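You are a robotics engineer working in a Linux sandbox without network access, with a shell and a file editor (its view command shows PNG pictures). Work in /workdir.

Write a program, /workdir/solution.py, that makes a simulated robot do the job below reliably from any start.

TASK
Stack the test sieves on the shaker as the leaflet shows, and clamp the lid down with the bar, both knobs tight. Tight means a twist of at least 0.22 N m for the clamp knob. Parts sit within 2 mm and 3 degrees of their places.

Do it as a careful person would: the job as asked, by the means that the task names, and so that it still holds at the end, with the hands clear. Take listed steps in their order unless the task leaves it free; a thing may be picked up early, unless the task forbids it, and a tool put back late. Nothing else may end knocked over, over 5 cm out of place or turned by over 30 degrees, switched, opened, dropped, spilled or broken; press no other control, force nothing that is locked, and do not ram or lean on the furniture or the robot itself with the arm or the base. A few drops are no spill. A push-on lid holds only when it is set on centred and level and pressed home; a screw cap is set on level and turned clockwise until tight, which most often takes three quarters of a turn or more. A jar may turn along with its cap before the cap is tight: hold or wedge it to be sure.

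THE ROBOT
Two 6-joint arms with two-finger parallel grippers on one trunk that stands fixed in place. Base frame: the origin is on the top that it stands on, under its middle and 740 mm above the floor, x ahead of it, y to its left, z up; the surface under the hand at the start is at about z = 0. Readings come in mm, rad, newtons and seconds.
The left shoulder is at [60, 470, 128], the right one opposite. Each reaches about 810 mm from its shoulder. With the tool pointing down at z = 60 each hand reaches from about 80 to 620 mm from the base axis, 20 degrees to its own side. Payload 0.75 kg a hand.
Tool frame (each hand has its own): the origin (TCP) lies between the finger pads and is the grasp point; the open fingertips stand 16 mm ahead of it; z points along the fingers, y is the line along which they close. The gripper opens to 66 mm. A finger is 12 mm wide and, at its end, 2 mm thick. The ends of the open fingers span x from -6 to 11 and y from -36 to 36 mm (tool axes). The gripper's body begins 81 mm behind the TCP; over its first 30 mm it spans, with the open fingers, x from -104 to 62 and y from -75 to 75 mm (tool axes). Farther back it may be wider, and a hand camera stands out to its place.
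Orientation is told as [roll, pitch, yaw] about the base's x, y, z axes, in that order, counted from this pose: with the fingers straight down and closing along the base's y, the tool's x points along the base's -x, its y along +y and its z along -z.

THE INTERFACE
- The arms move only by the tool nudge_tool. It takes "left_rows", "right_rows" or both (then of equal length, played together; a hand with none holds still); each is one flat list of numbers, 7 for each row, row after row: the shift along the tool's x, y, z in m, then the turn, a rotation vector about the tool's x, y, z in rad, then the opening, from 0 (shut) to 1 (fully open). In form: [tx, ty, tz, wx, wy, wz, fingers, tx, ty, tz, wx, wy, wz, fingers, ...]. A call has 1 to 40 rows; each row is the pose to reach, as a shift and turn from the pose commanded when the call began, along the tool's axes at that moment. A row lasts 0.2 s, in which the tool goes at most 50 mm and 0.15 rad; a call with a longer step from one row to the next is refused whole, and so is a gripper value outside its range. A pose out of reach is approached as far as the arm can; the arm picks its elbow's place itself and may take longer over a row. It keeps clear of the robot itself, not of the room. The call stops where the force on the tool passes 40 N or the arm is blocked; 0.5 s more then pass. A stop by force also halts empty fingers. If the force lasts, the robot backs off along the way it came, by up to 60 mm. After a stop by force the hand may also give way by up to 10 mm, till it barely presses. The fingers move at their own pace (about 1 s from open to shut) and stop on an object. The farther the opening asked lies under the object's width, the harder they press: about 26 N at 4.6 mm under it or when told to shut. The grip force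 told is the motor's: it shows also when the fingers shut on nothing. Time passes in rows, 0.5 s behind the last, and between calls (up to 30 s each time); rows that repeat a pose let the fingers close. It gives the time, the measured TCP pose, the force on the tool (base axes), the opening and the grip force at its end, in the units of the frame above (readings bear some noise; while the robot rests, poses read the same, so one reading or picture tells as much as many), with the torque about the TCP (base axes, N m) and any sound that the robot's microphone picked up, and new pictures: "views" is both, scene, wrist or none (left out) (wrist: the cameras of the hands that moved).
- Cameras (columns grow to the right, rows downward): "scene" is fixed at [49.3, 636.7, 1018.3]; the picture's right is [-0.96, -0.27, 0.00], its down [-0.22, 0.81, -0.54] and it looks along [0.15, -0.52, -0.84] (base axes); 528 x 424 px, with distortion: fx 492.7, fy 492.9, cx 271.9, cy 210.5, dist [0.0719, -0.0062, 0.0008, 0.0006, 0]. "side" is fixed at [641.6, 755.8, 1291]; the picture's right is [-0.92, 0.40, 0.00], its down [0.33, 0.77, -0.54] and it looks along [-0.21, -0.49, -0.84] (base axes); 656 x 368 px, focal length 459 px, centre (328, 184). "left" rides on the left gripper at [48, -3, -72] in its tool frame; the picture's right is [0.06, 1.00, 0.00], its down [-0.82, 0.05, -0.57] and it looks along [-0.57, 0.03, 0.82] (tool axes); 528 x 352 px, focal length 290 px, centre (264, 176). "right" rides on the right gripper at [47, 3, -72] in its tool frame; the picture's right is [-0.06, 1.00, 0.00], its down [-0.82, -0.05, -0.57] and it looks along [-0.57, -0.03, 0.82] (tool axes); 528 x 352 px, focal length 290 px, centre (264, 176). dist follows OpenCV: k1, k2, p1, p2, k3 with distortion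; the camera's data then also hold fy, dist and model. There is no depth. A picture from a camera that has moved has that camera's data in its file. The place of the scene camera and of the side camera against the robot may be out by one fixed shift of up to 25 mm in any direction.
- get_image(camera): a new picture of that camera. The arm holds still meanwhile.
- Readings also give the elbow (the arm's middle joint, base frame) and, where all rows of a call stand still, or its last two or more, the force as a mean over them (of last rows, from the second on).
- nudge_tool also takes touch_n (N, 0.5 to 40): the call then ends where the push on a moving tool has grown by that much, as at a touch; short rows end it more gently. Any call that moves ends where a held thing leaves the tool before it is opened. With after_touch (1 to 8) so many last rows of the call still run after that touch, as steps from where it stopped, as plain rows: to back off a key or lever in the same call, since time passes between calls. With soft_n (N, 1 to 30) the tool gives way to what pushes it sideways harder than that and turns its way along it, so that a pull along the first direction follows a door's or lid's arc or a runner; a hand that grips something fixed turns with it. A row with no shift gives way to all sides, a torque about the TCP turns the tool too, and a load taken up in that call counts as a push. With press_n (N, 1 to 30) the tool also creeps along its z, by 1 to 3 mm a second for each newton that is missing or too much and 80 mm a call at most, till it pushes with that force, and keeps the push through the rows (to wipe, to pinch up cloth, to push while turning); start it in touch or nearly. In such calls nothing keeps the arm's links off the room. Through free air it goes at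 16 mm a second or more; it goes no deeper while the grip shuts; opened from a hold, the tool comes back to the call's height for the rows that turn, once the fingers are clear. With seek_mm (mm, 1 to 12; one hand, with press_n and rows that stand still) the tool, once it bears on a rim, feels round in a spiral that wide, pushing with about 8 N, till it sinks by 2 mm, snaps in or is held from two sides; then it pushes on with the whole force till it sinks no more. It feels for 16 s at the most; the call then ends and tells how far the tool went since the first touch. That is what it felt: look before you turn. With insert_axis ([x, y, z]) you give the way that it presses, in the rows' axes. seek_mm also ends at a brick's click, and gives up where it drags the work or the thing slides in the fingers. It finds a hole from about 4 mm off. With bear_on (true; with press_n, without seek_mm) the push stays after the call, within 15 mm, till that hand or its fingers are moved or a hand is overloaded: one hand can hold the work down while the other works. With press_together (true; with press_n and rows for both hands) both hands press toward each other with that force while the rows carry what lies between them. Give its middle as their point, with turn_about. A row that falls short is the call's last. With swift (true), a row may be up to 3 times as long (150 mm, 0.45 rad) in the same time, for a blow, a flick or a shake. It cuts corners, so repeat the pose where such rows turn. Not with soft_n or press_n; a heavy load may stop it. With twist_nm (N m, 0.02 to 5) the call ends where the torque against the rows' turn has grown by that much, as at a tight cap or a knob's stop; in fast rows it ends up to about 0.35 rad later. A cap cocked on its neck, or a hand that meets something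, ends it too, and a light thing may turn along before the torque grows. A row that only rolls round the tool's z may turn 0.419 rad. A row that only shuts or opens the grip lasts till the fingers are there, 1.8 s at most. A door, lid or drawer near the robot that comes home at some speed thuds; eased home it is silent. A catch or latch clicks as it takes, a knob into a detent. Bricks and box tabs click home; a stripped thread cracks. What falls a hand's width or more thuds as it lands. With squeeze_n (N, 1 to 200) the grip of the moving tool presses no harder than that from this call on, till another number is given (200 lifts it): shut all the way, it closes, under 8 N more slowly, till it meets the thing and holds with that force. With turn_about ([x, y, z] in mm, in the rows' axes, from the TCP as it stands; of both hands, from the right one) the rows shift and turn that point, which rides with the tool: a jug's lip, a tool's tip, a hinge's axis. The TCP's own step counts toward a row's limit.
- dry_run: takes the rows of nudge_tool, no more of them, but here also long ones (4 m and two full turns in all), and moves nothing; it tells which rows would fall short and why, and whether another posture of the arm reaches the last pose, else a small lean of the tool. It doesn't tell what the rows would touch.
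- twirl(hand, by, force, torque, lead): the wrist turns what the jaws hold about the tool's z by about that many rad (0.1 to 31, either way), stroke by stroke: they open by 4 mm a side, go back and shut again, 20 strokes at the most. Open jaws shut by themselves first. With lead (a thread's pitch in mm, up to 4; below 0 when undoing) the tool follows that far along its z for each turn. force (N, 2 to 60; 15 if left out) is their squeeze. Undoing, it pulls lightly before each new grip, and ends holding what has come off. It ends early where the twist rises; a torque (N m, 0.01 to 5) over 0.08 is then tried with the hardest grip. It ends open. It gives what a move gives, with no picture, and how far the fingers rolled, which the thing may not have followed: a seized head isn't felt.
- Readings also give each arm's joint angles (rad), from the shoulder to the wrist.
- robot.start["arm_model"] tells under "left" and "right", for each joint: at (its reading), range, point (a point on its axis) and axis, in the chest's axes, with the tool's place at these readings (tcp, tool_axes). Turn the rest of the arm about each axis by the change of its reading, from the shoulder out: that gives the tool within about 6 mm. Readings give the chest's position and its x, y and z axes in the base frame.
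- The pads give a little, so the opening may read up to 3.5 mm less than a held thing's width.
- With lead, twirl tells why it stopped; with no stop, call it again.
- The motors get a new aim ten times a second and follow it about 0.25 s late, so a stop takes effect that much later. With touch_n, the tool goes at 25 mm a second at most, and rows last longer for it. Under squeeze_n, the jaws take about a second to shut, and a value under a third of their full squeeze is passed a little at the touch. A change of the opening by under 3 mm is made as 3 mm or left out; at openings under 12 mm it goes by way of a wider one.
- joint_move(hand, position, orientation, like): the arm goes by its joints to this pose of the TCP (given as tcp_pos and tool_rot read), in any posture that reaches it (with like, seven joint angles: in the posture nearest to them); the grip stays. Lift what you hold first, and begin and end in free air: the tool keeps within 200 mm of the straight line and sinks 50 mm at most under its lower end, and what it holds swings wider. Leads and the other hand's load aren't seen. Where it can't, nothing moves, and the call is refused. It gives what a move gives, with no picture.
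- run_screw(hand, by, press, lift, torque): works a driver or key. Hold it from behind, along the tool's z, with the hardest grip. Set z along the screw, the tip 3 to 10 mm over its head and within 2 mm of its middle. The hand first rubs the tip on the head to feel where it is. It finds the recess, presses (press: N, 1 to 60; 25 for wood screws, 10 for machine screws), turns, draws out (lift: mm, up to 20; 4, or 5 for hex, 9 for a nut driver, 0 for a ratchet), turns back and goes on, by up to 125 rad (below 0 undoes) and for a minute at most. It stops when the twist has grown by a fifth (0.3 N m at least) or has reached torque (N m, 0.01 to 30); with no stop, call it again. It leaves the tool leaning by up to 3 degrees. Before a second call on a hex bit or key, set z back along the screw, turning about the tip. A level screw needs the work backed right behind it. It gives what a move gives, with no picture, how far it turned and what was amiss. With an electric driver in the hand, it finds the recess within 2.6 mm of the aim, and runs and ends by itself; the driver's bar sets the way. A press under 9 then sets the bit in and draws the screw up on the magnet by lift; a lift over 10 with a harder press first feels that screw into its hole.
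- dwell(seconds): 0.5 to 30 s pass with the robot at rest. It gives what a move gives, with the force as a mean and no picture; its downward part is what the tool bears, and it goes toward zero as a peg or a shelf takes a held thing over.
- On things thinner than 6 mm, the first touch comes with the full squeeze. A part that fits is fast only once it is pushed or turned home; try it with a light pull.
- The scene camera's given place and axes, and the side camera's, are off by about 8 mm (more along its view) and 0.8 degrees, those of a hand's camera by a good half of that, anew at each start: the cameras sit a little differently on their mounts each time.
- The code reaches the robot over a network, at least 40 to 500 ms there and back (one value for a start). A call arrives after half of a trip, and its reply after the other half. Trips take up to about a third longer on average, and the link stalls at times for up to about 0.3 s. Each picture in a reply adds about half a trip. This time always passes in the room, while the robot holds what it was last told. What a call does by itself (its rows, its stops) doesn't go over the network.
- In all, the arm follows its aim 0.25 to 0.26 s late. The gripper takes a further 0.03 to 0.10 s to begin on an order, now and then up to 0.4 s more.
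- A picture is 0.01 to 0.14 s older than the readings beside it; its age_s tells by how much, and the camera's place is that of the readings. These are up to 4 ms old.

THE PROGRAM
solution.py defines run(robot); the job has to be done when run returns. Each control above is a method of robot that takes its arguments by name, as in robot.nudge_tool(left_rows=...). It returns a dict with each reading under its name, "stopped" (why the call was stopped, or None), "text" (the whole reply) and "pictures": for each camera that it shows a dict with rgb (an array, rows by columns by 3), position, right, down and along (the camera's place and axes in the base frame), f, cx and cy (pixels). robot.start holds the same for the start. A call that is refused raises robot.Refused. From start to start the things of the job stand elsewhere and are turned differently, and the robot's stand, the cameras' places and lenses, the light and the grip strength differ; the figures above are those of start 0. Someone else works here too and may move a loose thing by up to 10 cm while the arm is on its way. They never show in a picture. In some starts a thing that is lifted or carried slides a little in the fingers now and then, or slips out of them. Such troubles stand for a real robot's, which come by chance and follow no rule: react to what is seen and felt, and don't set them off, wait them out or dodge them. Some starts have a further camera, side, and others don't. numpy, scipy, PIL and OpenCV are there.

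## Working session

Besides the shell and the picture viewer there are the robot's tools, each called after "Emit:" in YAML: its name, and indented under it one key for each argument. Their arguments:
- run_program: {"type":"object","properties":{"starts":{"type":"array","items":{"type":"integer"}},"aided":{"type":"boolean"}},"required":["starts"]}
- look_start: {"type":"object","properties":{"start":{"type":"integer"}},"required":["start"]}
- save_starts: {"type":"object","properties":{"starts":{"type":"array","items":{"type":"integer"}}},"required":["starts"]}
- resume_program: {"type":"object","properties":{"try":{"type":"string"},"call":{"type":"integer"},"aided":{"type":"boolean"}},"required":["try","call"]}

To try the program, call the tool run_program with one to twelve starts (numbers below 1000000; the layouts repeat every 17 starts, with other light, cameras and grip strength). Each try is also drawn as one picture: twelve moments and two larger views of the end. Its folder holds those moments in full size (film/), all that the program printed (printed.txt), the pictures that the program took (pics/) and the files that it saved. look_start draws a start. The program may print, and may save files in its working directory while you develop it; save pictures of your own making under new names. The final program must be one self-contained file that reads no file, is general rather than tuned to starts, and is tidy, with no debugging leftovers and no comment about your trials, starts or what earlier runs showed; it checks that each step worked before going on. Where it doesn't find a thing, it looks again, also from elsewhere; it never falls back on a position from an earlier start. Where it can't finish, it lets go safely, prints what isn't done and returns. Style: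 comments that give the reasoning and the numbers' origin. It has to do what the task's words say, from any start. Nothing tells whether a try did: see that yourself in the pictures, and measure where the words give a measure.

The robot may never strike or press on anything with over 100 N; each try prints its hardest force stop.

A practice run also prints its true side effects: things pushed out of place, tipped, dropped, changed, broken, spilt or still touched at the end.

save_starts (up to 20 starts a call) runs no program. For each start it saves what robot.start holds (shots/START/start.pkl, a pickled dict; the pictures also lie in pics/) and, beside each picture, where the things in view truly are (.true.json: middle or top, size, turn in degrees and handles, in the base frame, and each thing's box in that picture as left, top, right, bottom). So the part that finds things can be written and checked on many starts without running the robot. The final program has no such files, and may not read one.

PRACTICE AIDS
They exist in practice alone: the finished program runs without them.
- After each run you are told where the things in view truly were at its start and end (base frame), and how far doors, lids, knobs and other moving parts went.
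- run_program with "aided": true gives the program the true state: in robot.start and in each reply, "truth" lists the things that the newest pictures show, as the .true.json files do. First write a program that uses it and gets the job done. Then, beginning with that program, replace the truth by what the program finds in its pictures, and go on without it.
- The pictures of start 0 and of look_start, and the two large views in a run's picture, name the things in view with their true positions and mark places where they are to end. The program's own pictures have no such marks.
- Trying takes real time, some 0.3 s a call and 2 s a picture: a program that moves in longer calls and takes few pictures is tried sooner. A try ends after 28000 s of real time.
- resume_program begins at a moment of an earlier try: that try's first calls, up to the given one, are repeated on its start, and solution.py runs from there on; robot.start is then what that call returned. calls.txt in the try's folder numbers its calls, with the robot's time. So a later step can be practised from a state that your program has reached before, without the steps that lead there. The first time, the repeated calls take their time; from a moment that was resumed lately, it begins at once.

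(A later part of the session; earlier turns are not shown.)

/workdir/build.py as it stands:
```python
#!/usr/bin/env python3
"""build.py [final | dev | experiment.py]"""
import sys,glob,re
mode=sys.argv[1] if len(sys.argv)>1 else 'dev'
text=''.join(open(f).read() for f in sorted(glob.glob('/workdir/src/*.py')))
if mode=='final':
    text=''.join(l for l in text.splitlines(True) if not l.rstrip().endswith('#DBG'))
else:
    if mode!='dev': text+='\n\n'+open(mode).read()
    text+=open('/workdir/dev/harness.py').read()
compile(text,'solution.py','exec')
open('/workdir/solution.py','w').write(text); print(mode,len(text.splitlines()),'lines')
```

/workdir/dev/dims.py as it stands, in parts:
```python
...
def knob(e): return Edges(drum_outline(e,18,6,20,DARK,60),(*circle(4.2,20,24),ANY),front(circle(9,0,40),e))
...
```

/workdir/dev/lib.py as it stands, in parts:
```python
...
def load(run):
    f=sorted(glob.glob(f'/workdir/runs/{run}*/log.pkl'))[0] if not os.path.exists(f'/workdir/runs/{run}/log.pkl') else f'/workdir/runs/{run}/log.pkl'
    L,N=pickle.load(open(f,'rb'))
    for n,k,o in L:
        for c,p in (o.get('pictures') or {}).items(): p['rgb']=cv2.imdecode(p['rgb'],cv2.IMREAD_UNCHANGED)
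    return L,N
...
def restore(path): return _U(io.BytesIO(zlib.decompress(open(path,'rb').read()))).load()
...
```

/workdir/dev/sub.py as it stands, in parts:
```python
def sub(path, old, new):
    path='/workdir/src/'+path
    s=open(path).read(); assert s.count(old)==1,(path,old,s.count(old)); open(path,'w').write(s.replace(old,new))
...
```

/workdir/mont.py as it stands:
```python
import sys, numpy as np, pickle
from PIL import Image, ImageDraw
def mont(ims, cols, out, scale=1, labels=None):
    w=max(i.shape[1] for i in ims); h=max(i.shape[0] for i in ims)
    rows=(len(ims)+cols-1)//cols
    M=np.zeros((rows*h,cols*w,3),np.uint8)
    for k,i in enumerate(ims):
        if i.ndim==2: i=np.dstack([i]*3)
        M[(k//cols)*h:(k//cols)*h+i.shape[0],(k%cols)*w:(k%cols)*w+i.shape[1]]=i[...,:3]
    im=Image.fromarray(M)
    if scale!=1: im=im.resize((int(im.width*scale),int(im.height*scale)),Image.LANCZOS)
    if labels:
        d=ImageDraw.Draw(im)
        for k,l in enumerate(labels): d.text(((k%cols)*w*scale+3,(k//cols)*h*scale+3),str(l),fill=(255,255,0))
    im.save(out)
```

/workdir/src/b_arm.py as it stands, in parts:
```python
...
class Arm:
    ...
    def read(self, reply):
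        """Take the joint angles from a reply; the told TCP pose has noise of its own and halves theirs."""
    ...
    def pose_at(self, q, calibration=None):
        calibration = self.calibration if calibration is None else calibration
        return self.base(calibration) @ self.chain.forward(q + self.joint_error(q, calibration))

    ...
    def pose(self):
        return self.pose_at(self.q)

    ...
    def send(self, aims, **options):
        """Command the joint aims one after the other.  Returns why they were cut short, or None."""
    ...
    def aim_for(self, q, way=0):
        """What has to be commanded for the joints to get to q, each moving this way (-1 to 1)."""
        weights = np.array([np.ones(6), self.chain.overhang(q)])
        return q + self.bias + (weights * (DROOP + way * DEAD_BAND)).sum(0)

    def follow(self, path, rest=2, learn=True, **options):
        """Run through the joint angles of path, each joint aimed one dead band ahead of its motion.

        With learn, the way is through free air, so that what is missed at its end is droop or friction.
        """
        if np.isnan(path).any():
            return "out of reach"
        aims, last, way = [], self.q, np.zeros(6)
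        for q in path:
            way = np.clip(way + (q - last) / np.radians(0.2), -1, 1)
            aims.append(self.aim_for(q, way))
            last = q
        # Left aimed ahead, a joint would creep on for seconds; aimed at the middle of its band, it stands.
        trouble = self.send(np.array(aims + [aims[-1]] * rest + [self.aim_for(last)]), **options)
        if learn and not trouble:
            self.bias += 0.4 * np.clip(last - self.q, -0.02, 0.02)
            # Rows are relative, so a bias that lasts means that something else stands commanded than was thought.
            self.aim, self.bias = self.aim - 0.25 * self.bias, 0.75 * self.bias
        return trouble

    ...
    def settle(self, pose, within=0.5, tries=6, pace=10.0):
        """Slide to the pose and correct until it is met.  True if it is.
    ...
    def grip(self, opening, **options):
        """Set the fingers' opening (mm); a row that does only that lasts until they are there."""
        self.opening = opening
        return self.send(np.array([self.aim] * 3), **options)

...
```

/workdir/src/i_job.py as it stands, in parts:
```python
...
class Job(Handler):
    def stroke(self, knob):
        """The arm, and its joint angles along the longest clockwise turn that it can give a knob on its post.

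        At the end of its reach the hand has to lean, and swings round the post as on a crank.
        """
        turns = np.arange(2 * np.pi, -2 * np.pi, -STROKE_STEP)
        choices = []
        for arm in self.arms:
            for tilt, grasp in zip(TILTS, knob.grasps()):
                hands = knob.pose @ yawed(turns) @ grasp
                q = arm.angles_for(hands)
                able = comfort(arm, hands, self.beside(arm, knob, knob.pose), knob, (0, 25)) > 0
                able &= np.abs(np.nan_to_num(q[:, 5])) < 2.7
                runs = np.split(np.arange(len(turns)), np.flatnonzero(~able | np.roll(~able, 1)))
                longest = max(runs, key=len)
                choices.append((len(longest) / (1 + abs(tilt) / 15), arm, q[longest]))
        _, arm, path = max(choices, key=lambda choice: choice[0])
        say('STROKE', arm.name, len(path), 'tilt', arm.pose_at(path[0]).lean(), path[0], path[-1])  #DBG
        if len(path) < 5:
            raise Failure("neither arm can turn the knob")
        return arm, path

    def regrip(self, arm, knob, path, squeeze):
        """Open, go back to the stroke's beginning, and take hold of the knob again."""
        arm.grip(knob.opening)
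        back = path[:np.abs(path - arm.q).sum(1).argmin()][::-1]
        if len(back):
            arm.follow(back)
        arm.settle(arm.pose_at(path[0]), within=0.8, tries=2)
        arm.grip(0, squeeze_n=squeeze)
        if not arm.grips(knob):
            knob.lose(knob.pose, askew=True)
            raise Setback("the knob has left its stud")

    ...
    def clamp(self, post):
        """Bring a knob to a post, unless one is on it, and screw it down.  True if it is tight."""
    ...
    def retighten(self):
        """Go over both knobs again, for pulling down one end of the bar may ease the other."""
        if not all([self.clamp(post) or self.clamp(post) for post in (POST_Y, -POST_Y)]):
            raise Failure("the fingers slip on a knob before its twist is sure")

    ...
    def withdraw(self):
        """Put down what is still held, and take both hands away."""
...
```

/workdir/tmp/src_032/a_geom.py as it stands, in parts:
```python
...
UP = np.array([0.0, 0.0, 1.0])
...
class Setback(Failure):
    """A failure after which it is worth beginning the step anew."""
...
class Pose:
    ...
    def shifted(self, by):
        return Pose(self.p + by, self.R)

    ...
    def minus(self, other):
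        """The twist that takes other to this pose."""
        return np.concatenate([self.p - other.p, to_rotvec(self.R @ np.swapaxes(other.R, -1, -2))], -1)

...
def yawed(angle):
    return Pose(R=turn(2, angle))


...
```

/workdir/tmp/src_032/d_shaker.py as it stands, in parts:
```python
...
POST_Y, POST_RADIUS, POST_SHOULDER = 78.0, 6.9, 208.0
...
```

```bash
cd /workdir; cat > tmp/ed.py <<'E'
exec(open('/workdir/dev/sub.py').read())
s=open('/workdir/src/b_arm.py').read()
i=s.index("        aims, last, way = [], self.q"); j=s.index("        if learn and not trouble:")
s=s[:i]+'''        aims, last, way, idle = [], self.q, np.zeros(6), np.zeros(6)
        for q in [*path] + [path[-1]] * (rest + 1):
            # Left aimed ahead for more rows than rest, a joint would creep on; aimed at the middle of its band, it stands.
            idle = (idle + 1) * (np.abs(q - last) < np.radians(0.005))
            way = np.clip(way + (q - last) / np.radians(0.2), -1, 1) * (idle <= rest)
            aims.append(self.aim_for(q, way))
            last = q
        trouble = self.send(np.array(aims), **options)
'''+s[j:]
open('/workdir/src/b_arm.py','w').write(s)
sub('i_job.py','''                hands = knob.pose @ yawed(turns) @ grasp
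''','''                hands = knob.pose.shifted(2 * UP) @ yawed(turns) @ grasp  # the fingertips pass 9 mm over the bar
''')
sub('i_job.py','''        arm.settle(arm.pose_at(path[0]), within=0.8, tries=2)
        arm.grip(0, squeeze_n=squeeze)
''','''        arm.settle(arm.pose_at(path[0]), within=0.8, tries=3)
        if np.hypot(*arm.pose.minus(arm.pose_at(path[0]))[:2]) > 4:
            raise Setback("a finger is caught on the bar")
        arm.grip(0, squeeze_n=squeeze)
''')
E
python tmp/ed.py; grep -n "def follow" -A24 src/b_arm.py; cat > dev/e12.py <<'E'
def run(robot):
    job = restore('/workdir/runs/035_start56/ckpt_%d.z' % CK); JOB.append(job)
    for a in job.arms: a.read(robot.start)
    job.clamp(-POST_Y)
    job.retighten(); job.withdraw()
E
grep checkpoint runs/035_start56/say.txt | tail -5
```

```text
183:    def follow(self, path, rest=2, learn=True, **options):
184-        """Run through the joint angles of path, each joint aimed one dead band ahead of its motion.
185-
186-        With learn, the way is through free air, so that what is missed at its end is droop or friction.
187-        """
188-        if np.isnan(path).any():
189-            return "out of reach"
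190-        aims, last, way, idle = [], self.q, np.zeros(6), np.zeros(6)
191-        for q in [*path] + [path[-1]] * (rest + 1):
192-            # Left aimed ahead for more rows than rest, a joint would creep on; aimed at the middle of its band, it stands.
193-            idle = (idle + 1) * (np.abs(q - last) < np.radians(0.005))
194-            way = np.clip(way + (q - last) / np.radians(0.2), -1, 1) * (idle <= rest)
195-            aims.append(self.aim_for(q, way))
196-            last = q
197-        trouble = self.send(np.array(aims), **options)
198-        if learn and not trouble:
199-            self.bias += 0.4 * np.clip(last - self.q, -0.02, 0.02)
200-            # Rows are relative, so a bias that lasts means that something else stands commanded than was thought.
201-            self.aim, self.bias = self.aim - 0.25 * self.bias, 0.75 * self.bias
202-        return trouble
203-
204-    def eased(self, angles_along, pace):
205-        """Joint angles, one set a row, along a curve over 0..1: gentle at both ends, at most pace mm a row."""
206-        poses = self.chain.forward(angles_along(np.linspace(0, 1, 13)))
207-        steps = poses[1:].minus(poses[:-1])
[347] checkpoint knob on 347
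[428] checkpoint screw the left knob down 428
[454] checkpoint knob on 454
[578] checkpoint screw the right knob down 578
[653] checkpoint make sure that both knobs are tight 653
```

```bash
cd /workdir; sed -i "s/'\/workdir\/runs\/035_start56\/ckpt_%d.z' % CK/'\/workdir\/runs\/035_start56\/ckpt_454.z'/" dev/e12.py; ./build.py dev/e12.py
```

```text
dev/e12.py 2118 lines
```

Emit:
resume_program:
  try: "035_start56"
  call: 454

```text
start 56: the program ran to its end; ended at 1600 s after 174 calls; force stops 0; side effects: none; picture: runs/036_start56/film.png
truly, at the start (base frame, mm): sieve pan middle [300.0, -192.0, 14.0], turned 175.0 degrees; test sieve middle [516.0, 377.0, 14.0], turned -177.0 degrees; test sieve middle [217.0, -325.0, 14.0], turned -49.0 degrees; test sieve middle [406.0, 437.0, 14.0], turned 100.0 degrees; test sieve middle [178.0, -172.0, 14.0], turned 138.0 degrees; test sieve middle [132.0, 322.0, 14.0], turned -166.0 degrees; test sieve middle [178.0, 5.0, 14.0], turned 59.0 degrees; sieve lid middle [369.0, -381.0, 13.0], turned 50.0 degrees; clamp bar middle [483.0, -35.0, 6.0], turned 102.0 degrees; clamp knob middle [448.0, 266.0, 10.0], turned -166.0 degrees; clamp knob middle [251.0, 406.0, 10.0], turned -25.0 degrees; bar rest middle [463.0, -230.0, 7.0], turned -90.0 degrees; leaflet middle [645.0, -64.0, 133.0], turned -88.0 degrees
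truly, at the end (base frame, mm): sieve pan middle [327.0, 20.0, 56.0], turned 17.0 degrees; test sieve middle [327.0, 19.0, 76.0], turned 82.0 degrees; test sieve middle [328.0, 19.0, 96.0], turned 100.0 degrees; test sieve middle [328.0, 20.0, 116.0], turned -161.0 degrees; test sieve middle [328.0, 20.0, 136.0], turned -30.0 degrees; test sieve middle [328.0, 20.0, 156.0], turned 24.0 degrees; test sieve middle [328.0, 21.0, 176.0], turned -8.0 degrees; sieve lid middle [328.0, 21.0, 195.0], turned -101.0 degrees; clamp bar middle [329.0, 20.0, 214.0], turned 90.0 degrees; clamp knob middle [328.0, -58.0, 230.0], turned -128.0 degrees; clamp knob middle [328.0, 98.0, 230.0], turned 65.0 degrees; bar rest middle [463.0, -230.0, 7.0], turned -90.0 degrees; sealed pellet jar middle [658.0, -540.0, 63.0], turned -85.0 degrees
```

```bash
cd /workdir; grep -v "share.*iv" runs/036_start56/say.txt | cut -c1-150 | head -40;  cat > tmp/q13.py <<'E'
exec(open('/workdir/dev/lib.py').read())
import sys
for run in sys.argv[1:]:
  for d in sorted(glob.glob(f'runs/{run}*')):
    L,N=pickle.load(open(d+'/log.pkl','rb')); cks=sorted(glob.glob(d+'/ckpt_*.z'),key=lambda s:int(s.split('_')[-1][:-2]))
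    job=restore(cks[-1] if cks else 'runs/035_start56/ckpt_454.z'); out=[]
    for a in job.arms:
        z=[]
        for n,k,o in L:
            if a.name+'_rows' in k:
                a.read(o); p=a.pose.p
                if 225<p[2]<258 and np.hypot(p[0],abs(p[1])-78)<30 and a.width>45 and len(k[a.name+'_rows'])>7*12: z.append(p[2]-16-220)
        out.append(np.percentile(z,[0,10,50,90,100]) if z else None)
    print(d,*out)
E
python tmp/q13.py 032 035 036
```

```text
[0] STROKE right 44 tilt 0.0 [ 0.98  0.53  0.75  0.05  1.87 -2.68] [0.98 0.53 0.75 0.05 1.87 2.69]
[2]    route 18 [[-27, -491, 329], [15, -110, 285], [0, -78, 270]]
[14]    stroke 5.38 None 35.4 [ 0.05 -0.12  1.47] 0.07
[21]    stroke 10.75 None 35.3 [ 0.16 -0.46  0.31] 0.11
[28]    stroke 16.12 None 34.4 [ 0.26 -0.33 -0.62] 0.04
[35]    stroke 21.5 None 34.4 [0.21 0.29 1.01] 0.07
[42]    stroke 26.88 None 35.2 [0.21 0.24 1.21] 0.11
[49]    stroke 32.25 None 35.4 [ 0.09 -0.14 -1.22] 0.06
[56]    stroke 37.62 None 35.0 [ 0.2  -0.47 -1.41] 0.22
[63]    !! nudge_tool stopped in row 3 (right hand): the torque grew by the amount asked; the commanded pose is now the measured one []
[63]    stroke 37.88 stopped in row 3 (ri 34.5 [-0.13 -0.   -0.27] -0.12
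[89]    twists [0.   0.14 0.01 0.04 0.13 0.18 0.26 0.33 0.31 0.4  0.46]
[91] STROKE left 43 tilt 0.0 [0.93 0.36 1.01 0.02 1.77 2.59] [ 0.93  0.36  1.01  0.02  1.77 -2.66]
[93]    route 18 [[-30, 452, 329], [23, 279, 333], [0, 78, 270]]
[104]    !! nudge_tool stopped in row 3 (left hand): the torque grew by the amount asked; the commanded pose is now the measured one []
[104]    stroke 38.12 stopped in row 3 (le 34.5 [ 0.03 -0.24 -0.99] -0.12
[126]    twists [0.   0.22 0.2  0.15 0.07 0.2  0.31 0.36 0.44 0.45]
[128] STROKE right 44 tilt 0.0 [ 0.98  0.53  0.75  0.05  1.87 -2.68] [0.98 0.53 0.75 0.05 1.87 2.69]
[130]    route 18 [[-26, -493, 325], [15, -110, 285], [0, -78, 270]]
[141]    !! nudge_tool stopped in row 5 (right hand): the torque grew by the amount asked; the commanded pose is now the measured one []
[141]    stroke 38.25 stopped in row 5 (ri 34.9 [-0.99 -0.22 -0.22] -0.08
[171]    twists [0.   0.36 0.35 0.29 0.28 0.19 0.16 0.02 0.1  0.21 0.39 0.44 0.54]
[174] cpu 1.8 time 1600.0
runs/032_start46 [6.41 6.84 7.36 8.13 8.23] [5.29 6.03 7.73 8.56 8.9 ]
runs/032_start47 [ 5.09  6.8   7.36 11.3  15.07] None
runs/032_start48 [ 4.99  5.48  7.57  8.75 21.34] None
runs/032_start49 [ 4.82  6.43  8.89 11.11 11.33] [5.4  5.98 6.88 8.05 8.9 ]
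runs/032_start50 [ 5.47  6.1   7.9  10.23 13.8 ] None
runs/032_start54 [-0.71  4.4   7.27 10.32 15.63] None
runs/035_start51 [ 5.78  6.8   8.06  9.95 10.43] [ 0.78  1.06  7.33 12.36 13.9 ]
runs/035_start52 [ 1.72  2.87 10.96 15.86 19.76] [4.81 5.88 6.73 8.34 9.31]
runs/035_start53 [4.45 5.17 6.86 8.72 9.56] [ 2.35  6.62 10.42 15.05 21.49]
runs/035_start55 [ 6.82  7.19  8.47 10.11 14.39] [5.41 6.49 7.23 7.66 8.06]
runs/035_start56 [ 1.45  4.99  7.65  9.36 10.63] [-0.69  2.58  7.04 10.75 11.61]
runs/035_start65 [ 3.8   6.54  7.79  9.02 10.34] [ 3.34  3.62  9.02 11.52 12.71]
runs/036_start56 [8.25 8.25 8.25 8.25 8.25] [ 6.78  7.53 10.35 11.56 13.85]
```

```bash
cd /workdir; ./build.py dev
```

```text
dev 2111 lines
```

Emit:
run_program:
  starts: [57,58,59,60,61,62]

```text
start 57: the program ran to its end; ended at 1858 s after 718 calls; force stops 0; side effects: none; picture: runs/037_start57/film.png
truly, at the start (base frame, mm): sieve pan middle [326.0, -92.0, 14.0], turned -7.0 degrees; test sieve middle [121.0, 187.0, 14.0], turned -135.0 degrees; test sieve middle [283.0, -346.0, 14.0], turned -19.0 degrees; test sieve middle [469.0, 454.0, 14.0], turned -65.0 degrees; test sieve middle [190.0, -34.0, 14.0], turned 72.0 degrees; test sieve middle [268.0, 366.0, 14.0], turned 76.0 degrees; test sieve middle [482.0, 37.0, 14.0], turned -11.0 degrees; sieve lid middle [319.0, -211.0, 13.0], turned -81.0 degrees; clamp bar middle [519.0, -221.0, 9.0], turned -42.0 degrees; clamp knob middle [457.0, 554.0, 10.0], turned 4.0 degrees; clamp knob middle [169.0, 318.0, 10.0], turned 83.0 degrees; bar rest middle [478.0, -172.0, 7.0], turned -99.0 degrees; leaflet middle [646.0, 123.0, 133.0], turned -91.0 degrees
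truly, at the end (base frame, mm): sieve pan middle [327.0, 120.0, 56.0], turned 45.0 degrees; test sieve middle [327.0, 120.0, 76.0], turned 13.0 degrees; test sieve middle [327.0, 119.0, 96.0], turned -148.0 degrees; test sieve middle [328.0, 120.0, 116.0], turned 116.0 degrees; test sieve middle [328.0, 120.0, 136.0], turned 50.0 degrees; test sieve middle [327.0, 120.0, 156.0], turned 139.0 degrees; test sieve middle [328.0, 120.0, 176.0], turned 28.0 degrees; sieve lid middle [328.0, 121.0, 195.0], turned -81.0 degrees; clamp bar middle [329.0, 119.0, 214.0], turned 90.0 degrees; clamp knob middle [328.0, 198.0, 230.0], turned 84.0 degrees; clamp knob middle [328.0, 42.0, 230.0], turned -148.0 degrees; sealed pellet jar middle [638.0, -540.0, 63.0], turned -84.0 degrees; sealed pellet jar middle [658.0, -440.0, 63.0], turned -85.0 degrees
The sieves are stacked and the lid is clamped.

start 58: the program ran to its end; ended at 1642 s after 716 calls; force stops 0; side effects: none; picture: runs/037_start58/film.png
truly, at the start (base frame, mm): sieve pan middle [145.0, 49.0, 14.0], turned -13.0 degrees; test sieve middle [159.0, 223.0, 14.0], turned 103.0 degrees; test sieve middle [127.0, -159.0, 14.0], turned 76.0 degrees; test sieve middle [394.0, 426.0, 14.0], turned -19.0 degrees; test sieve middle [323.0, -135.0, 14.0], turned 6.0 degrees; test sieve middle [239.0, 446.0, 14.0], turned 114.0 degrees; test sieve middle [451.0, 279.0, 14.0], turned -85.0 degrees; sieve lid middle [424.0, -289.0, 13.0], turned 5.0 degrees; clamp bar middle [575.0, -222.0, 6.0], turned 63.0 degrees; clamp knob middle [467.0, 77.0, 10.0], turned 53.0 degrees; clamp knob middle [339.0, 302.0, 10.0], turned -7.0 degrees; leaflet middle [644.0, 150.0, 133.0], turned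 -84.0 degrees; sealed pellet jar middle [638.0, -540.0, 63.0], turned -84.0 degrees; sealed pellet jar middle [658.0, -440.0, 63.0], turned -85.0 degrees
truly, at the end (base frame, mm): sieve pan middle [328.0, 120.0, 56.0], turned -32.0 degrees; test sieve middle [327.0, 120.0, 76.0], turned -49.0 degrees; test sieve middle [328.0, 120.0, 96.0], turned -174.0 degrees; test sieve middle [328.0, 120.0, 116.0], turned 80.0 degrees; test sieve middle [328.0, 120.0, 136.0], turned -109.0 degrees; test sieve middle [328.0, 120.0, 156.0], turned 126.0 degrees; test sieve middle [327.0, 120.0, 176.0], turned -44.0 degrees; sieve lid middle [327.0, 120.0, 195.0], turned 35.0 degrees; clamp bar middle [327.0, 119.0, 214.0], turned -90.0 degrees; clamp knob middle [328.0, 42.0, 230.0], turned 44.0 degrees; clamp knob middle [328.0, 198.0, 230.0], turned 3.0 degrees; sealed pellet jar middle [638.0, -540.0, 63.0], turned -84.0 degrees; sealed pellet jar middle [658.0, -440.0, 63.0], turned -85.0 degrees
the yellow sieve can't be lined up as it is held; trying again
The sieves are stacked and the lid is clamped.

start 59: the program ran to its end; ended at 1913 s after 669 calls; force stops 0; side effects: none; picture: runs/037_start59/film.png
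truly, at the start (base frame, mm): sieve pan middle [234.0, -182.0, 14.0], turned -1.0 degrees; test sieve middle [68.0, 146.0, 14.0], turned -173.0 degrees; test sieve middle [185.0, -295.0, 14.0], turned -156.0 degrees; test sieve middle [395.0, 206.0, 14.0], turned 3.0 degrees; test sieve middle [110.0, -132.0, 14.0], turned -85.0 degrees; test sieve middle [205.0, 387.0, 14.0], turned -62.0 degrees; test sieve middle [202.0, 153.0, 14.0], turned -4.0 degrees; sieve lid middle [230.0, -415.0, 13.0], turned -10.0 degrees; clamp bar middle [408.0, -216.0, 15.0], turned -95.0 degrees; clamp knob middle [405.0, -57.0, 10.0], turned 40.0 degrees; clamp knob middle [309.0, 239.0, 10.0], turned 85.0 degrees; bar rest middle [417.0, -330.0, 7.0], turned -93.0 degrees; leaflet middle [592.0, -99.0, 133.0], turned -93.0 degrees
truly, at the end (base frame, mm): sieve pan middle [278.0, -30.0, 56.0], turned 139.0 degrees; test sieve middle [278.0, -31.0, 76.0], turned -174.0 degrees; test sieve middle [278.0, -30.0, 96.0], turned 154.0 degrees; test sieve middle [278.0, -31.0, 116.0], turned 155.0 degrees; test sieve middle [278.0, -30.0, 136.0], turned -64.0 degrees; test sieve middle [278.0, -30.0, 156.0], turned 78.0 degrees; test sieve middle [279.0, -30.0, 176.0], turned 47.0 degrees; sieve lid middle [278.0, -29.0, 195.0], turned -108.0 degrees; clamp bar middle [279.0, -29.0, 214.0], turned -90.0 degrees; clamp knob middle [278.0, -108.0, 230.0], turned 59.0 degrees; clamp knob middle [278.0, 48.0, 230.0], turned 113.0 degrees; bar rest middle [417.0, -330.0, 7.0], turned -93.0 degrees; sealed pellet jar middle [608.0, -590.0, 63.0], turned -85.0 degrees; sealed pellet jar middle [588.0, -690.0, 63.0], turned -84.0 degrees
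the blue sieve slipped out of the fingers; trying again
the lid slipped out of the fingers; trying again
The sieves are stacked and the lid is clamped.

start 60: the program ran to its end; ended at 1782 s after 732 calls; force stops 0; side effects: none; picture: runs/037_start60/film.png
truly, at the start (base frame, mm): sieve pan middle [111.0, -131.0, 14.0], turned 160.0 degrees; test sieve middle [444.0, 339.0, 14.0], turned -88.0 degrees; test sieve middle [249.0, -114.0, 14.0], turned -22.0 degrees; test sieve middle [372.0, 461.0, 14.0], turned 77.0 degrees; test sieve middle [291.0, -238.0, 14.0], turned 160.0 degrees; test sieve middle [224.0, 482.0, 14.0], turned 20.0 degrees; test sieve middle [164.0, 75.0, 14.0], turned 18.0 degrees; sieve lid middle [577.0, -166.0, 13.0], turned 94.0 degrees; clamp bar middle [442.0, -286.0, 14.0], turned 87.0 degrees; clamp knob middle [504.0, 481.0, 10.0], turned -145.0 degrees; clamp knob middle [445.0, 127.0, 10.0], turned 116.0 degrees; bar rest middle [452.0, -168.0, 7.0], turned -96.0 degrees
truly, at the end (base frame, mm): sieve pan middle [327.0, 120.0, 56.0], turned 62.0 degrees; test sieve middle [327.0, 120.0, 76.0], turned 11.0 degrees; test sieve middle [327.0, 119.0, 96.0], turned 99.0 degrees; test sieve middle [327.0, 120.0, 116.0], turned -73.0 degrees; test sieve middle [328.0, 120.0, 136.0], turned 60.0 degrees; test sieve middle [328.0, 120.0, 156.0], turned 20.0 degrees; test sieve middle [328.0, 119.0, 176.0], turned 87.0 degrees; sieve lid middle [328.0, 120.0, 195.0], turned -96.0 degrees; clamp bar middle [327.0, 121.0, 214.0], turned 90.0 degrees; clamp knob middle [328.0, 198.0, 230.0], turned -26.0 degrees; clamp knob middle [328.0, 42.0, 230.0], turned 156.0 degrees; sealed pellet jar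 middle [638.0, -540.0, 63.0], turned -84.0 degrees; sealed pellet jar middle [658.0, -440.0, 63.0], turned -85.0 degrees
The sieves are stacked and the lid is clamped.

start 61: the program ran to its end; ended at 1784 s after 748 calls; force stops 0; side effects: none; picture: runs/037_start61/film.png
truly, at the start (base frame, mm): sieve pan middle [308.0, -83.0, 14.0], turned 84.0 degrees; test sieve middle [164.0, 41.0, 14.0], turned 145.0 degrees; test sieve middle [89.0, -103.0, 14.0], turned 103.0 degrees; test sieve middle [346.0, 356.0, 14.0], turned -179.0 degrees; test sieve middle [228.0, -219.0, 14.0], turned -83.0 degrees; test sieve middle [331.0, 494.0, 14.0], turned 118.0 degrees; test sieve middle [129.0, 304.0, 14.0], turned 11.0 degrees; sieve lid middle [421.0, -308.0, 13.0], turned 157.0 degrees; clamp bar middle [392.0, -167.0, 15.0], turned -4.0 degrees; clamp knob middle [424.0, 273.0, 10.0], turned 135.0 degrees; clamp knob middle [46.0, 293.0, 10.0], turned 91.0 degrees; bar rest middle [465.0, -117.0, 7.0], turned -92.0 degrees; leaflet middle [608.0, 65.0, 133.0], turned -91.0 degrees
truly, at the end (base frame, mm): sieve pan middle [327.0, 120.0, 56.0], turned -37.0 degrees; test sieve middle [327.0, 121.0, 76.0], turned -66.0 degrees; test sieve middle [326.0, 121.0, 96.0], turned 171.0 degrees; test sieve middle [325.0, 121.0, 116.0], turned -164.0 degrees; test sieve middle [324.0, 121.0, 136.0], turned 167.0 degrees; test sieve middle [324.0, 121.0, 156.0], turned 136.0 degrees; test sieve middle [323.0, 121.0, 176.0], turned 109.0 degrees; sieve lid middle [322.0, 121.0, 195.0], turned 173.0 degrees; clamp bar middle [327.0, 119.0, 214.0], turned 90.0 degrees; clamp knob middle [328.0, 42.0, 230.0], turned -143.0 degrees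; clamp knob middle [328.0, 198.0, 230.0], turned 171.0 degrees; sealed pellet jar middle [638.0, -540.0, 63.0], turned -84.0 degrees; sealed pellet jar middle [658.0, -440.0, 63.0], turned -85.0 degrees
the bar is not where it was; trying again
the bar is not where it was; trying again
The sieves are stacked and the lid is clamped.

start 62: the program ran to its end; ended at 1756 s after 724 calls; force stops 0; side effects: none; picture: runs/037_start62/film.png
truly, at the start (base frame, mm): sieve pan middle [87.0, 139.0, 14.0], turned -158.0 degrees; test sieve middle [160.0, 295.0, 14.0], turned -93.0 degrees; test sieve middle [208.0, -214.0, 14.0], turned -110.0 degrees; test sieve middle [457.0, 518.0, 14.0], turned 122.0 degrees; test sieve middle [222.0, -80.0, 14.0], turned 150.0 degrees; test sieve middle [305.0, 574.0, 14.0], turned -146.0 degrees; test sieve middle [316.0, 319.0, 14.0], turned -80.0 degrees; sieve lid middle [321.0, -214.0, 13.0], turned -85.0 degrees; clamp bar middle [320.0, -337.0, 6.0], turned -24.0 degrees; clamp knob middle [413.0, -4.0, 10.0], turned -143.0 degrees; clamp knob middle [201.0, 409.0, 10.0], turned -128.0 degrees; sealed pellet jar middle [588.0, -540.0, 63.0], turned -84.0 degrees; sealed pellet jar middle [608.0, -440.0, 63.0], turned -85.0 degrees; leaflet middle [611.0, 102.0, 133.0], turned -88.0 degrees
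truly, at the end (base frame, mm): sieve pan middle [277.0, 120.0, 56.0], turned -168.0 degrees; test sieve middle [277.0, 120.0, 76.0], turned -11.0 degrees; test sieve middle [278.0, 120.0, 96.0], turned 172.0 degrees; test sieve middle [277.0, 120.0, 116.0], turned -148.0 degrees; test sieve middle [278.0, 120.0, 136.0], turned 52.0 degrees; test sieve middle [278.0, 120.0, 156.0], turned 174.0 degrees; test sieve middle [278.0, 121.0, 176.0], turned -59.0 degrees; sieve lid middle [278.0, 122.0, 195.0], turned 75.0 degrees; clamp bar middle [278.0, 120.0, 214.0], turned -90.0 degrees; clamp knob middle [278.0, 42.0, 230.0], turned -165.0 degrees; clamp knob middle [278.0, 198.0, 230.0], turned -68.0 degrees; sealed pellet jar middle [588.0, -540.0, 63.0], turned -84.0 degrees; sealed pellet jar middle [608.0, -440.0, 63.0], turned -85.0 degrees
The sieves are stacked and the lid is clamped.
```

```bash
cd /workdir; grep -v "share.*iv" runs/037_start61/say.txt | grep -v "route\|stroke" | awk -F'[][]' '$2>=240 && $2<=500' | cut -c1-170
```

```text
[243]   pick red sieve [-2.11  0.57 -2.26 -0.07 -0.06  0.  ] [ -77.11 -199.43   -2.26]
[245]    at [-0.12  0.74 -1.62  0.11  0.12 -0.1 ]
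[246]   pick red sieve [ 0.18  0.22  1.05 -0.04 -0.07  0.  ] [ -76.93 -199.2    -1.21]
[247]    at [-0.45 -0.64  0.76 -0.21 -0.13 -0.1 ]
[248]    width 2.8 27.4
[250]   hold  [100.  98.] w 2.8 [-0.08 -0.   -0.34 -0.5  -0.16 -0.87] share 0.82
[250]   bring 10.19 [0.76 0.45 1.22 0.41 1.5  1.25]
[255]   hold  [102. 101.] w 2.8 [-0.17  0.09  0.34 -0.25  0.02 -0.27] share 0.81
[261]     over [ 1.6  -0.87 13.07 -0.19 -0.35  0.35]
[262]     down [-0.25 -0.12 -0.72 -0.22  0.14 -0.27]
[263]   hold  [99. 95.] w 2.8 [-0.11  0.02  0.06 -0.27  0.02 -0.37] share 0.8
[263]     skirt [-0.34 -0.03 -0.61] -0.4
[263]     off [-0.34 -0.03 -0.61]
[266]   inspect red sieve [ 0.04  0.05 -1.26  0.32  0.01  0.  ] share 0.84 scores 142.47 142.36
[266] checkpoint set the red sieve on 266
[266] PLAN green sieve 24.25 24.25 left tilt 20 to [  0.   0. 142.]
[269]   pick green sieve [ 0.24 -0.63  0.99 -0.04 -0.03 -0.  ] [  2.34 375.65  -0.38]
[272]    at [-0.34 -0.55  0.17 -0.05 -0.06 -0.04]
[273]   pick green sieve [-0.17 -0.03  0.34  0.12 -0.03  0.  ] [  2.18 375.62  -0.03]
[275]    at [-0.57 -0.23 -0.02 -0.    0.09  0.08]
[276]    width 3.1 26.5
[278]   hold  [100.  96.] w 3.1 [ 0.27  0.13  0.53  0.22  0.22 -0.33] share 0.79
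[278]   bring 10.25 [0.77 0.45 1.15 0.4  1.58 1.29]
[283]   hold  [97. 97.] w 3.1 [-0.03  0.07  0.29  0.11  0.11  0.26] share 0.75
[284]     over [ 0.42 -0.08 11.76 -0.14 -0.04  0.21]
[285]     down [ 0.99  0.33 -0.09 -0.1  -0.26 -0.11]
[286]   hold  [98. 99.] w 3.1 [-0.05  0.06  0.16 -0.06 -0.03 -0.05] share 0.76
[286]     skirt [ 1.13  0.4  -0.38] -0.23
[286]     off [ 1.13  0.4  -0.38]
[287]     down [ 1.09  0.85 -1.07 -0.05 -0.15 -0.12]
[287]     off [ 0.28  0.63 -1.28]
[290]   inspect green sieve [ 0.09  0.63 -0.98  0.51  0.23 -0.  ] share 0.85 scores 133.27 130.89
[290] checkpoint set the green sieve on 290
[290] PLAN orange sieve 24.14 24.14 left tilt 20 to [  0.   0. 162.]
[294]   pick orange sieve [ 0.76 -1.31 -0.73  0.   -0.01 -0.  ] [-198.81  184.15   -1.04]
[295]    at [ 0.3   0.21  0.22 -0.12 -0.13  0.17]
[296]   pick orange sieve [-0.3   0.29  0.21  0.16 -0.21 -0.  ] [-199.11  184.44   -0.83]
[297]    at [ 0.06  0.9   0.21  0.14 -0.02  0.09]
[298]    width 3.1 26.9
[300]   hold  [95. 98.] w 3.1 [ 0.18  0.17  0.44  0.   -0.04 -0.57] share 0.73
[300]   bring 10.31 [0.71 0.25 1.39 0.4  1.32 1.88]
[304]   hold  [89. 89.] w 3.1 [ 0.01 -0.01  0.13  0.13 -0.01  0.24] share 0.72
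[305]     over [-0.44 -0.02 12.3   0.16  0.08 -0.13]
[306]     down [ 0.36 -0.17 -0.38 -0.07 -0.16  0.13]
[307]   hold  [89. 91.] w 3.1 [-0.08  0.   -0.09 -0.22 -0.15 -0.27] share 0.73
[307]     skirt [ 0.34 -0.21 -0.24] -0.13
[307]     off [ 0.34 -0.21 -0.24]
[310]   inspect orange sieve [ 0.13 -0.26 -1.02  0.63  0.74 -0.  ] share 0.8 scores 126.47 125.29
[310] checkpoint set the orange sieve on 310
[310] PLAN lid 0.0 24.17 right tilt 0 to [ -75. -175.    0.]
[314]   pick lid [ 0.13  0.19  1.34  0.04 -0.22  0.  ] [  94.27 -427.93   -0.08]
[315]    at [-0.18  0.24 -0.43 -0.08  0.06  0.  ]
[316]   pick lid [ 0.09  0.04  0.47 -0.02 -0.02 -0.  ] [  94.36 -427.89    0.39]
[317]    at [-0.82  0.21 -1.47 -0.17  0.29 -0.04]
[318]    width 22.8 27.1
[320]   hold  [51. 52.] w 22.8 [-0.34  0.21 -0.36 -0.07  0.15 -0.02] share 0.83
[320]   bring 10.17 [1.13 0.47 1.59 0.03 1.06 1.64]
[323]   hold  [53. 52.] w 22.8 [-0.08 -0.   -0.08 -0.02  0.15  0.  ] share 0.83
[326]     over [-0.34 -0.34 12.49 -0.11 -0.02  0.13]
[327]     down [-0.73 -0.46  0.57  0.1  -0.04  0.12]
[330]   inspect lid [-0.6  -0.46 -0.63 -0.62 -0.8  -0.  ] share 1.0 scores 89.02 86.83
[330] PLAN lid 22.56 22.56 left tilt 0 to [  0.   0. 182.]
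[335]   pick lid [-1.65 -0.26 -2.33  0.04 -0.16  0.  ] [ -76.65 -175.26   -2.33]
[336]    at [ 0.26  0.77  0.78  0.06 -0.14 -0.06]
[337]   pick lid [ 0.07  0.14  0.61 -0.03  0.09 -0.  ] [ -76.58 -175.13   -1.72]
[338]    at [-0.32  0.05 -0.45  0.02 -0.05 -0.16]
[339]    width 22.8 27.3
[341]   hold  [72. 73.] w 22.8 [-0.44  0.13 -0.44 -0.3   0.11 -0.01] share 0.85
[341]   bring 10.3 [0.91 0.24 1.3  0.06 1.54 2.48]
[345]   hold  [55. 58.] w 22.8 [ 1.01 -0.42  0.02 -0.2  -1.03  0.02] share 0.72
[347]     over [-0.42 -0.11 11.76 -0.15  0.11  0.  ]
[348]     down [-0.58  0.32  3.23 -0.7  -0.4  -0.05]
[349]     down [-0.51  0.81  4.27 -0.37 -0.31 -0.03]
[350]   hold SLID [44. 57.] w 22.8 [-0.49  0.19 -0.86 -0.58 -4.84 -0.5 ] share 0.77
[350]     skirt [-0.75  2.76  3.1 ] 5.7
[352]   hold  [52. 60.] w 22.8 [ 0.65 -0.17  0.37 -0.39 -1.11 -0.23] share 0.72
[356]     over [ 0.03 -0.49 11.58  0.12 -0.04  0.05]
[357]     down [ 0.15  0.06  3.77 -0.95 -0.42 -0.19]
[358]     down [-0.03  0.37  4.88 -0.89 -0.36 -0.18]
[359]   hold  [50. 54.] w 22.8 [-0.01 -0.46 -0.01  0.37  2.56  0.1 ] share 0.71
[359]     skirt [ 1.2  -1.89  3.01] 5.06
[361]   hold  [55. 56.] w 22.8 [-0.08  0.08 -0.13  0.27  0.44  0.1 ] share 0.75
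[365]     over [-0.18 -0.36 12.56 -0.11 -0.01  0.1 ]
[366]     down [ 0.7  -1.3   3.61 -0.56 -0.33  0.02]
[367]     down [ 0.67 -1.31  5.55 -0.85 -0.52  0.12]
[368]   hold SLID [40. 53.] w 22.8 [-0.07  0.45 -0.18 -0.31  4.97 -0.07] share 0.76
[368]     skirt [-1.15 -3.24  3.83] 7.22
[370]   hold  [54. 55.] w 22.8 [ 0.02  0.02 -0.01 -0.09  0.01  0.01] share 0.81
[373]     over [ 0.43  0.01 11.67 -0.03  0.12 -0.08]
[374]     down [-0.39 -1.28 -0.71 -0.2  -0.18 -0.32]
[375]   hold  [55. 55.] w 22.8 [-0.28 -0.3  -0.25 -0.1  -0.79  0.02] share 0.72
[375]     skirt [ 1.45  0.15 -0.44] -0.08
[375]     off [ 1.45  0.15 -0.44]
[376]     down [ 0.05 -0.54 -0.81 -0.25 -0.18 -0.13]
[376]     off [ 0.73  0.75 -0.53]
[377]     down [ 0.5   0.41 -0.69 -0.14 -0.17 -0.14]
[377]     off [ 0.59  1.15 -0.42]
[378]     down [ 0.41  0.11 -0.87 -0.04 -0.1  -0.06]
[381]   inspect lid [-0.62  0.37 -1.81  0.8  -0.02  0.  ] share 0.93 scores 85.74 82.06
[381] checkpoint set the lid on 381
[381] PLAN bar 0.0 24.15 right tilt 0 to [ -50. -175.    0.]
[385]   pick bar [ 1.38 -0.49 -1.85 -2.94 -2.84 -1.  ] [  67.28 -286.97   10.82]
[388]    at [-0.39  0.17 -0.06  0.08  0.04 -0.15]
[389]   pick bar [-0.15 -0.08 -0.59  0.13 -0.84 -0.07] [  67.12 -287.05   10.23]
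[391]    at [ 0.59  0.78  0.49  0.18  0.12 -0.11]
[392]    width 29.4 27.2
[394]   hold  [75. 75.] w 29.4 [-0.13  0.28 -0.31 -0.01 -0.2  -0.26] share 0.99
[394]   bring 10.16 [1.08 0.52 1.55 0.03 1.05 1.59]
[397]   hold  [75. 75.] w 29.4 [-0.   -0.01 -0.03  0.02  0.01 -0.02] share 1.0
[400]     over [ 0.49  0.1  26.16  0.03 -0.12 -0.1 ]
[401]     down [-0.67 -0.5   0.71  0.03 -0.   -0.06]
[404]   inspect bar [-1.1   0.12  0.77  0.17  0.58 -0.07] share 1.0 scores 84.91 83.48
[404] PLAN bar 24.12 24.12 left tilt 0 to [  0.   0. 208.]
[409]   pick bar [-1.93 -0.18 -1.1   0.26  0.86 -0.26] [ -51.93 -175.18   -1.1 ]
[412]    at [ 1.54 -1.99  3.14 -0.52 -0.19  0.11]
[413]   pick bar [ 0.32 -0.16 -0.22 -0.23 -0.26  0.05] [ -51.61 -175.34   -1.32]
[415]    at [ 0.59  0.61 -0.96  0.11  0.07  0.13]
[416]    width 29.4 26.5
[418]   hold  [54. 56.] w 29.4 [ 0.02  0.11  0.34 -0.   -0.14 -0.45] share 0.65
[418]   bring 10.26 [0.9  0.24 1.25 0.07 1.59 2.47]
[423]   hold  [55. 59.] w 29.4 [-0.01  0.04 -0.05 -0.01  0.06  0.29] share 0.65
[426]     over [-0.41 -0.   25.67 -0.06  0.01 -0.02]
[427]     down [-1.27  1.02  4.05 -0.52 -0.45 -0.2 ]
[428]     down [ 0.03  1.03  2.47 -0.33 -0.3  -0.16]
[429]     down [ 0.13  0.1   1.9  -0.29 -0.47 -0.01]
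[432]   inspect bar [-0.34 -6.74 -0.15 13.57  0.28  0.06] share 0.68 scores 59.29 35.6
[432] PLAN bar 24.18 24.18 left tilt 0 to [  0.   0. 208.]
[436]   pick bar [-1.76 38.57  8.57  1.06 19.34  4.83] [ -2.1   31.83 216.43]
[436] SETBACK the bar is not where it was
[436] PLAN bar 22.14 22.14 left tilt 10 to [  0.   0. 208.]
[440]   pick bar [ -1.32  20.56  -1.15   0.05 -15.84  -4.25] [ -3.42  52.39 215.28]
[440] SETBACK the bar is not where it was
[440] PLAN bar 24.23 24.23 left tilt 0 to [  0.   0. 208.]
[443]   pick bar [  4.02 -10.48   4.71  -0.39  -6.96  -1.69] [  0.6   41.92 219.99]
[446]    at [-0.2   0.29  0.96  0.03 -0.08  0.01]
[447]   pick bar [-0.19  0.3   0.07  0.01 -0.13 -0.02] [  0.41  42.21 220.06]
[449]    at [-0.63  0.27 -1.16  0.11 -0.18 -0.21]
[450]    width 29.4 26.8
[452]   hold  [74. 74.] w 29.4 [-0.07  0.2  -0.02  0.01 -0.13 -0.02] share 0.94
[452]   bring 10.26 [0.91 0.24 1.26 0.06 1.58 2.48]
[455]   hold  [79. 81.] w 29.4 [-0.19 -0.03  0.05  0.01  0.08  0.03] share 1.0
[458]     over [-0.18 -0.08 24.96  0.06  0.04  0.23]
[459]     down [-0.13  0.01 -1.56  0.02 -0.09 -0.05]
[460]     down [-1.17  0.08  0.55 -0.39 -0.08 -0.27]
[463]   inspect bar [-1.15 -0.15 -0.57 -0.28 -0.07  0.01] share 0.97 scores 90.21 89.11
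[463] checkpoint lay the bar over the lid 463
[463] PLAN knob 10.27 10.27 left tilt 30 to [  0.  78. 228.]
[467]   pick knob [ 1.01 -1.66  0.29  0.06  0.04  0.  ] [-282.21  172.06   -0.53]
[469]    at [ 0.04 -0.15 -0.15  0.09 -0.05  0.33]
[470]   pick knob [-0.32  0.09  0.22 -0.    0.    0.  ] [-282.53  172.15   -0.3 ]
[471]    at [ 0.36  0.59 -0.05  0.18 -0.06  0.2 ]
[472]    width 35.0 26.8
[474]   hold  [47. 46.] w 35.0 [ 0.03  0.07 -0.06 -0.03  0.04 -0.11] share 0.91
[474]   bring 10.36 [ 0.52 -0.12  1.72  0.57  1.32  1.86]
[478]   hold  [43. 46.] w 35.0 [-0.01  0.09 -0.11  0.03  0.16  0.09] share 0.78
[483]     over [-0.1  -0.41  9.51 -0.14 -0.01  0.04]
[484]     down [-0.38 -0.11  1.51 -0.38  0.01  0.06]
[486]    pulled [0. 0. 0.] [-0.64 -0.13 -0.15] rise 0.5
[489] checkpoint knob on 489
[489] STROKE left 44 tilt 0.0 [0.78 0.04 1.45 0.07 1.59 2.7 ] [ 0.78  0.04  1.45  0.07  1.59 -2.68]
```

```bash
cd /workdir; grep -v "share.*iv" runs/037_start58/say.txt | grep -B14 -A8 "lined up" | cut -c1-170; echo; grep -v "share.*iv" runs/037_start62/say.txt | grep -A48 "PLAN lid" | grep -v route | cut -c1-170
```

```text
[142]   pick yellow sieve [ 0.13  0.41  0.15  0.11  0.05 -0.  ] [-198.51 -277.57    0.87]
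[143]    at [-0.24  0.71  0.32  0.11  0.07  0.  ]
[144]    width 2.4 33.2
[146]   hold  [109. 111.] w 2.4 [-0.53  0.97 -0.73 -0.7  -0.01 -0.01] share 0.86
[146]   bring 6.44 [1.18 0.86 0.65 0.1  1.28 2.93]
[146]    route 18 [[-193, -317, 74], [-149, -104, 82], [-104, -54, 148], [-83, -3, 144], [-40, 1, 131]]
[151]   hold  [112. 114.] w 2.4 [-0.29 -0.17  0.26 -0.44 -0.01 -0.36] share 0.82
[155]     over [ 0.18 -0.12 12.17 -0.07 -0.11 -0.24]
[156]     down [ 0.12  1.54  6.29  1.09 -0.25 -0.18]
[157]     down [ 0.24 -0.03  5.62  0.85 -0.09 -0.14]
[158]   hold SLID [43. 94.] w 2.0 [-0.32  0.12 -0.1  -0.72  5.83 -1.67] share 0.8
[158]     skirt [1.39 2.96 4.51] 8.46
[160]   hold  [89. 91.] w 2.0 [-0.09 -0.05  0.02 -0.27  0.14 -0.21] share 0.76
[160]     over [ 0.31 -0.01 11.27  6.33 -2.43  1.3 ]
[160] SETBACK the yellow sieve can't be lined up as it is held
[160]   bring 6.2 [1.23 0.66 1.28 0.24 1.32 1.22]
[160]    route 18 [[-40, 2, 124], [-105, -68, 133], [-146, -114, 50]]
[164]     over [ 0.14  0.29 12.43  0.09  0.02 -0.21]
[165]     down [ 0.15 -0.17 -0.99  0.    0.06  0.05]
[168]   inspect yellow sieve [ 0.99 -0.2  -0.22 -0.07 -0.56  0.  ] share 0.92 scores 149.35 147.68
[168] PLAN yellow sieve 24.12 24.12 left tilt 20 to [ 0.  0. 82.]
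[168]    route 18 [[-145, -114, 76], [-146, -123, 86], [-25, -590, 328]]
[171]    route 18 [[-26, 349, 325], [-147, -11, 177], [-170, -42, 95]]

[303] PLAN lid 14.6 14.6 right tilt 30 to [  0.   0. 182.]
[308]   pick lid [-2.6   2.09  1.17 -0.06  0.06 -0.  ] [  42.11 -332.94   -0.16]
[309]    at [ 0.54  0.25 -0.51 -0.01  0.22 -0.14]
[310]   pick lid [ 0.21  0.13  0.44 -0.02 -0.06  0.  ] [  42.32 -332.8     0.28]
[311]    at [ 0.07 -0.02  0.01 -0.06  0.13 -0.05]
[312]    width 22.8 22.9
[314]   hold  [71. 71.] w 22.8 [-0.2   0.23  0.22 -0.05  0.47 -0.19] share 1.0
[314]   bring 5.27 [1.14 0.67 0.7  0.24 1.27 2.79]
[320]   hold  [60. 61.] w 22.8 [ 0.05  0.02 -0.52  0.02 -0.27  0.08] share 0.97
[326]     over [-0.33 -0.1  10.87 -0.05  0.13  0.01]
[327]     down [ 0.22  0.78  0.31  0.39  0.02 -0.15]
[328]   hold  [60. 60.] w 22.8 [ 0.05  0.02 -0.15  0.03 -0.33  0.1 ] share 0.96
[328]     skirt [0.22 0.81 0.51] 0.57
[328]     off [0.22 0.81 0.51]
[331]   inspect lid [ 0.45  0.88  0.2  -0.34  0.27  0.  ] share 0.96 scores 78.91 78.46
[331] checkpoint set the lid on 331
[331] PLAN bar 0.0 24.19 right tilt 0 to [ -25. -200.    0.]
[335]   pick bar [ 3.82 -0.74 -1.8  -0.11 -0.49 -0.2 ] [  45.5  -457.7     0.69]
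[337]    at [-0.49 -0.07 -0.56  0.12 -0.    0.21]
[338]   pick bar [-0.58 -0.41  0.08 -0.38 -0.7   0.11] [  44.92 -458.11    0.77]
[339]    at [-0.13  0.06 -0.06  0.04  0.16  0.08]
[340]    width 29.7 22.5
[342]   hold  [76. 76.] w 29.7 [ 0.13  0.19 -0.06  0.06 -0.19 -0.04] share 0.99
[342]   bring 10.2 [1.1  0.41 1.72 0.04 0.98 1.7 ]
[345]   hold  [73. 73.] w 29.7 [ 0.1  -0.   -0.12  0.05  0.05  0.  ] share 0.99
[349]     over [ 0.29  0.26 24.87  0.07 -0.1   0.06]
[350]     down [-0.07 -0.58  0.77  0.04 -0.16  0.18]
[353]   inspect bar [-0.17 -0.41 -0.06  0.33  1.5   0.16] share 1.0 scores 88.98 86.26
[353] PLAN bar 18.42 18.42 left tilt 0 to [  0.   0. 208.]
[359]   pick bar [-2.59  0.49  2.54 -0.31 -0.08  0.25] [ -27.59 -199.51    2.54]
[360]    at [-0.33 -0.21 -2.55 -0.2   0.06 -0.1 ]
[361]   pick bar [-0.11 -0.12  0.21  0.05  0.15 -0.01] [ -27.7  -199.63    2.75]
[363]    at [ 0.06  0.01  1.85  0.03 -0.05 -0.06]
[364]    width 29.7 23.0
[366]   hold  [80. 82.] w 29.7 [-0.39 -0.19  0.69  0.08 -0.34  0.44] share 1.0
[366]   bring 10.28 [ 1.02  0.17  1.35 -0.01  1.61  2.57]
[374]   hold  [80. 82.] w 29.7 [-0.38 -0.    0.2   0.05  0.06 -0.06] share 1.0
[375]     over [ 0.03 -0.26 25.55 -0.04  0.03  0.13]
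[376]     down [ 0.26 -0.02 -0.35 -0.05 -0.14 -0.05]
[377]     down [ 0.11 -0.    1.08 -0.25 -0.26 -0.01]
[380]   inspect bar [ 0.29  0.59  0.67 -0.29  0.23 -0.04] share 0.91 scores 85.61 84.95
[380] checkpoint lay the bar over the lid 380
[380] PLAN knob 18.12 18.12 left tilt 30 to [  0.  78. 228.]
```

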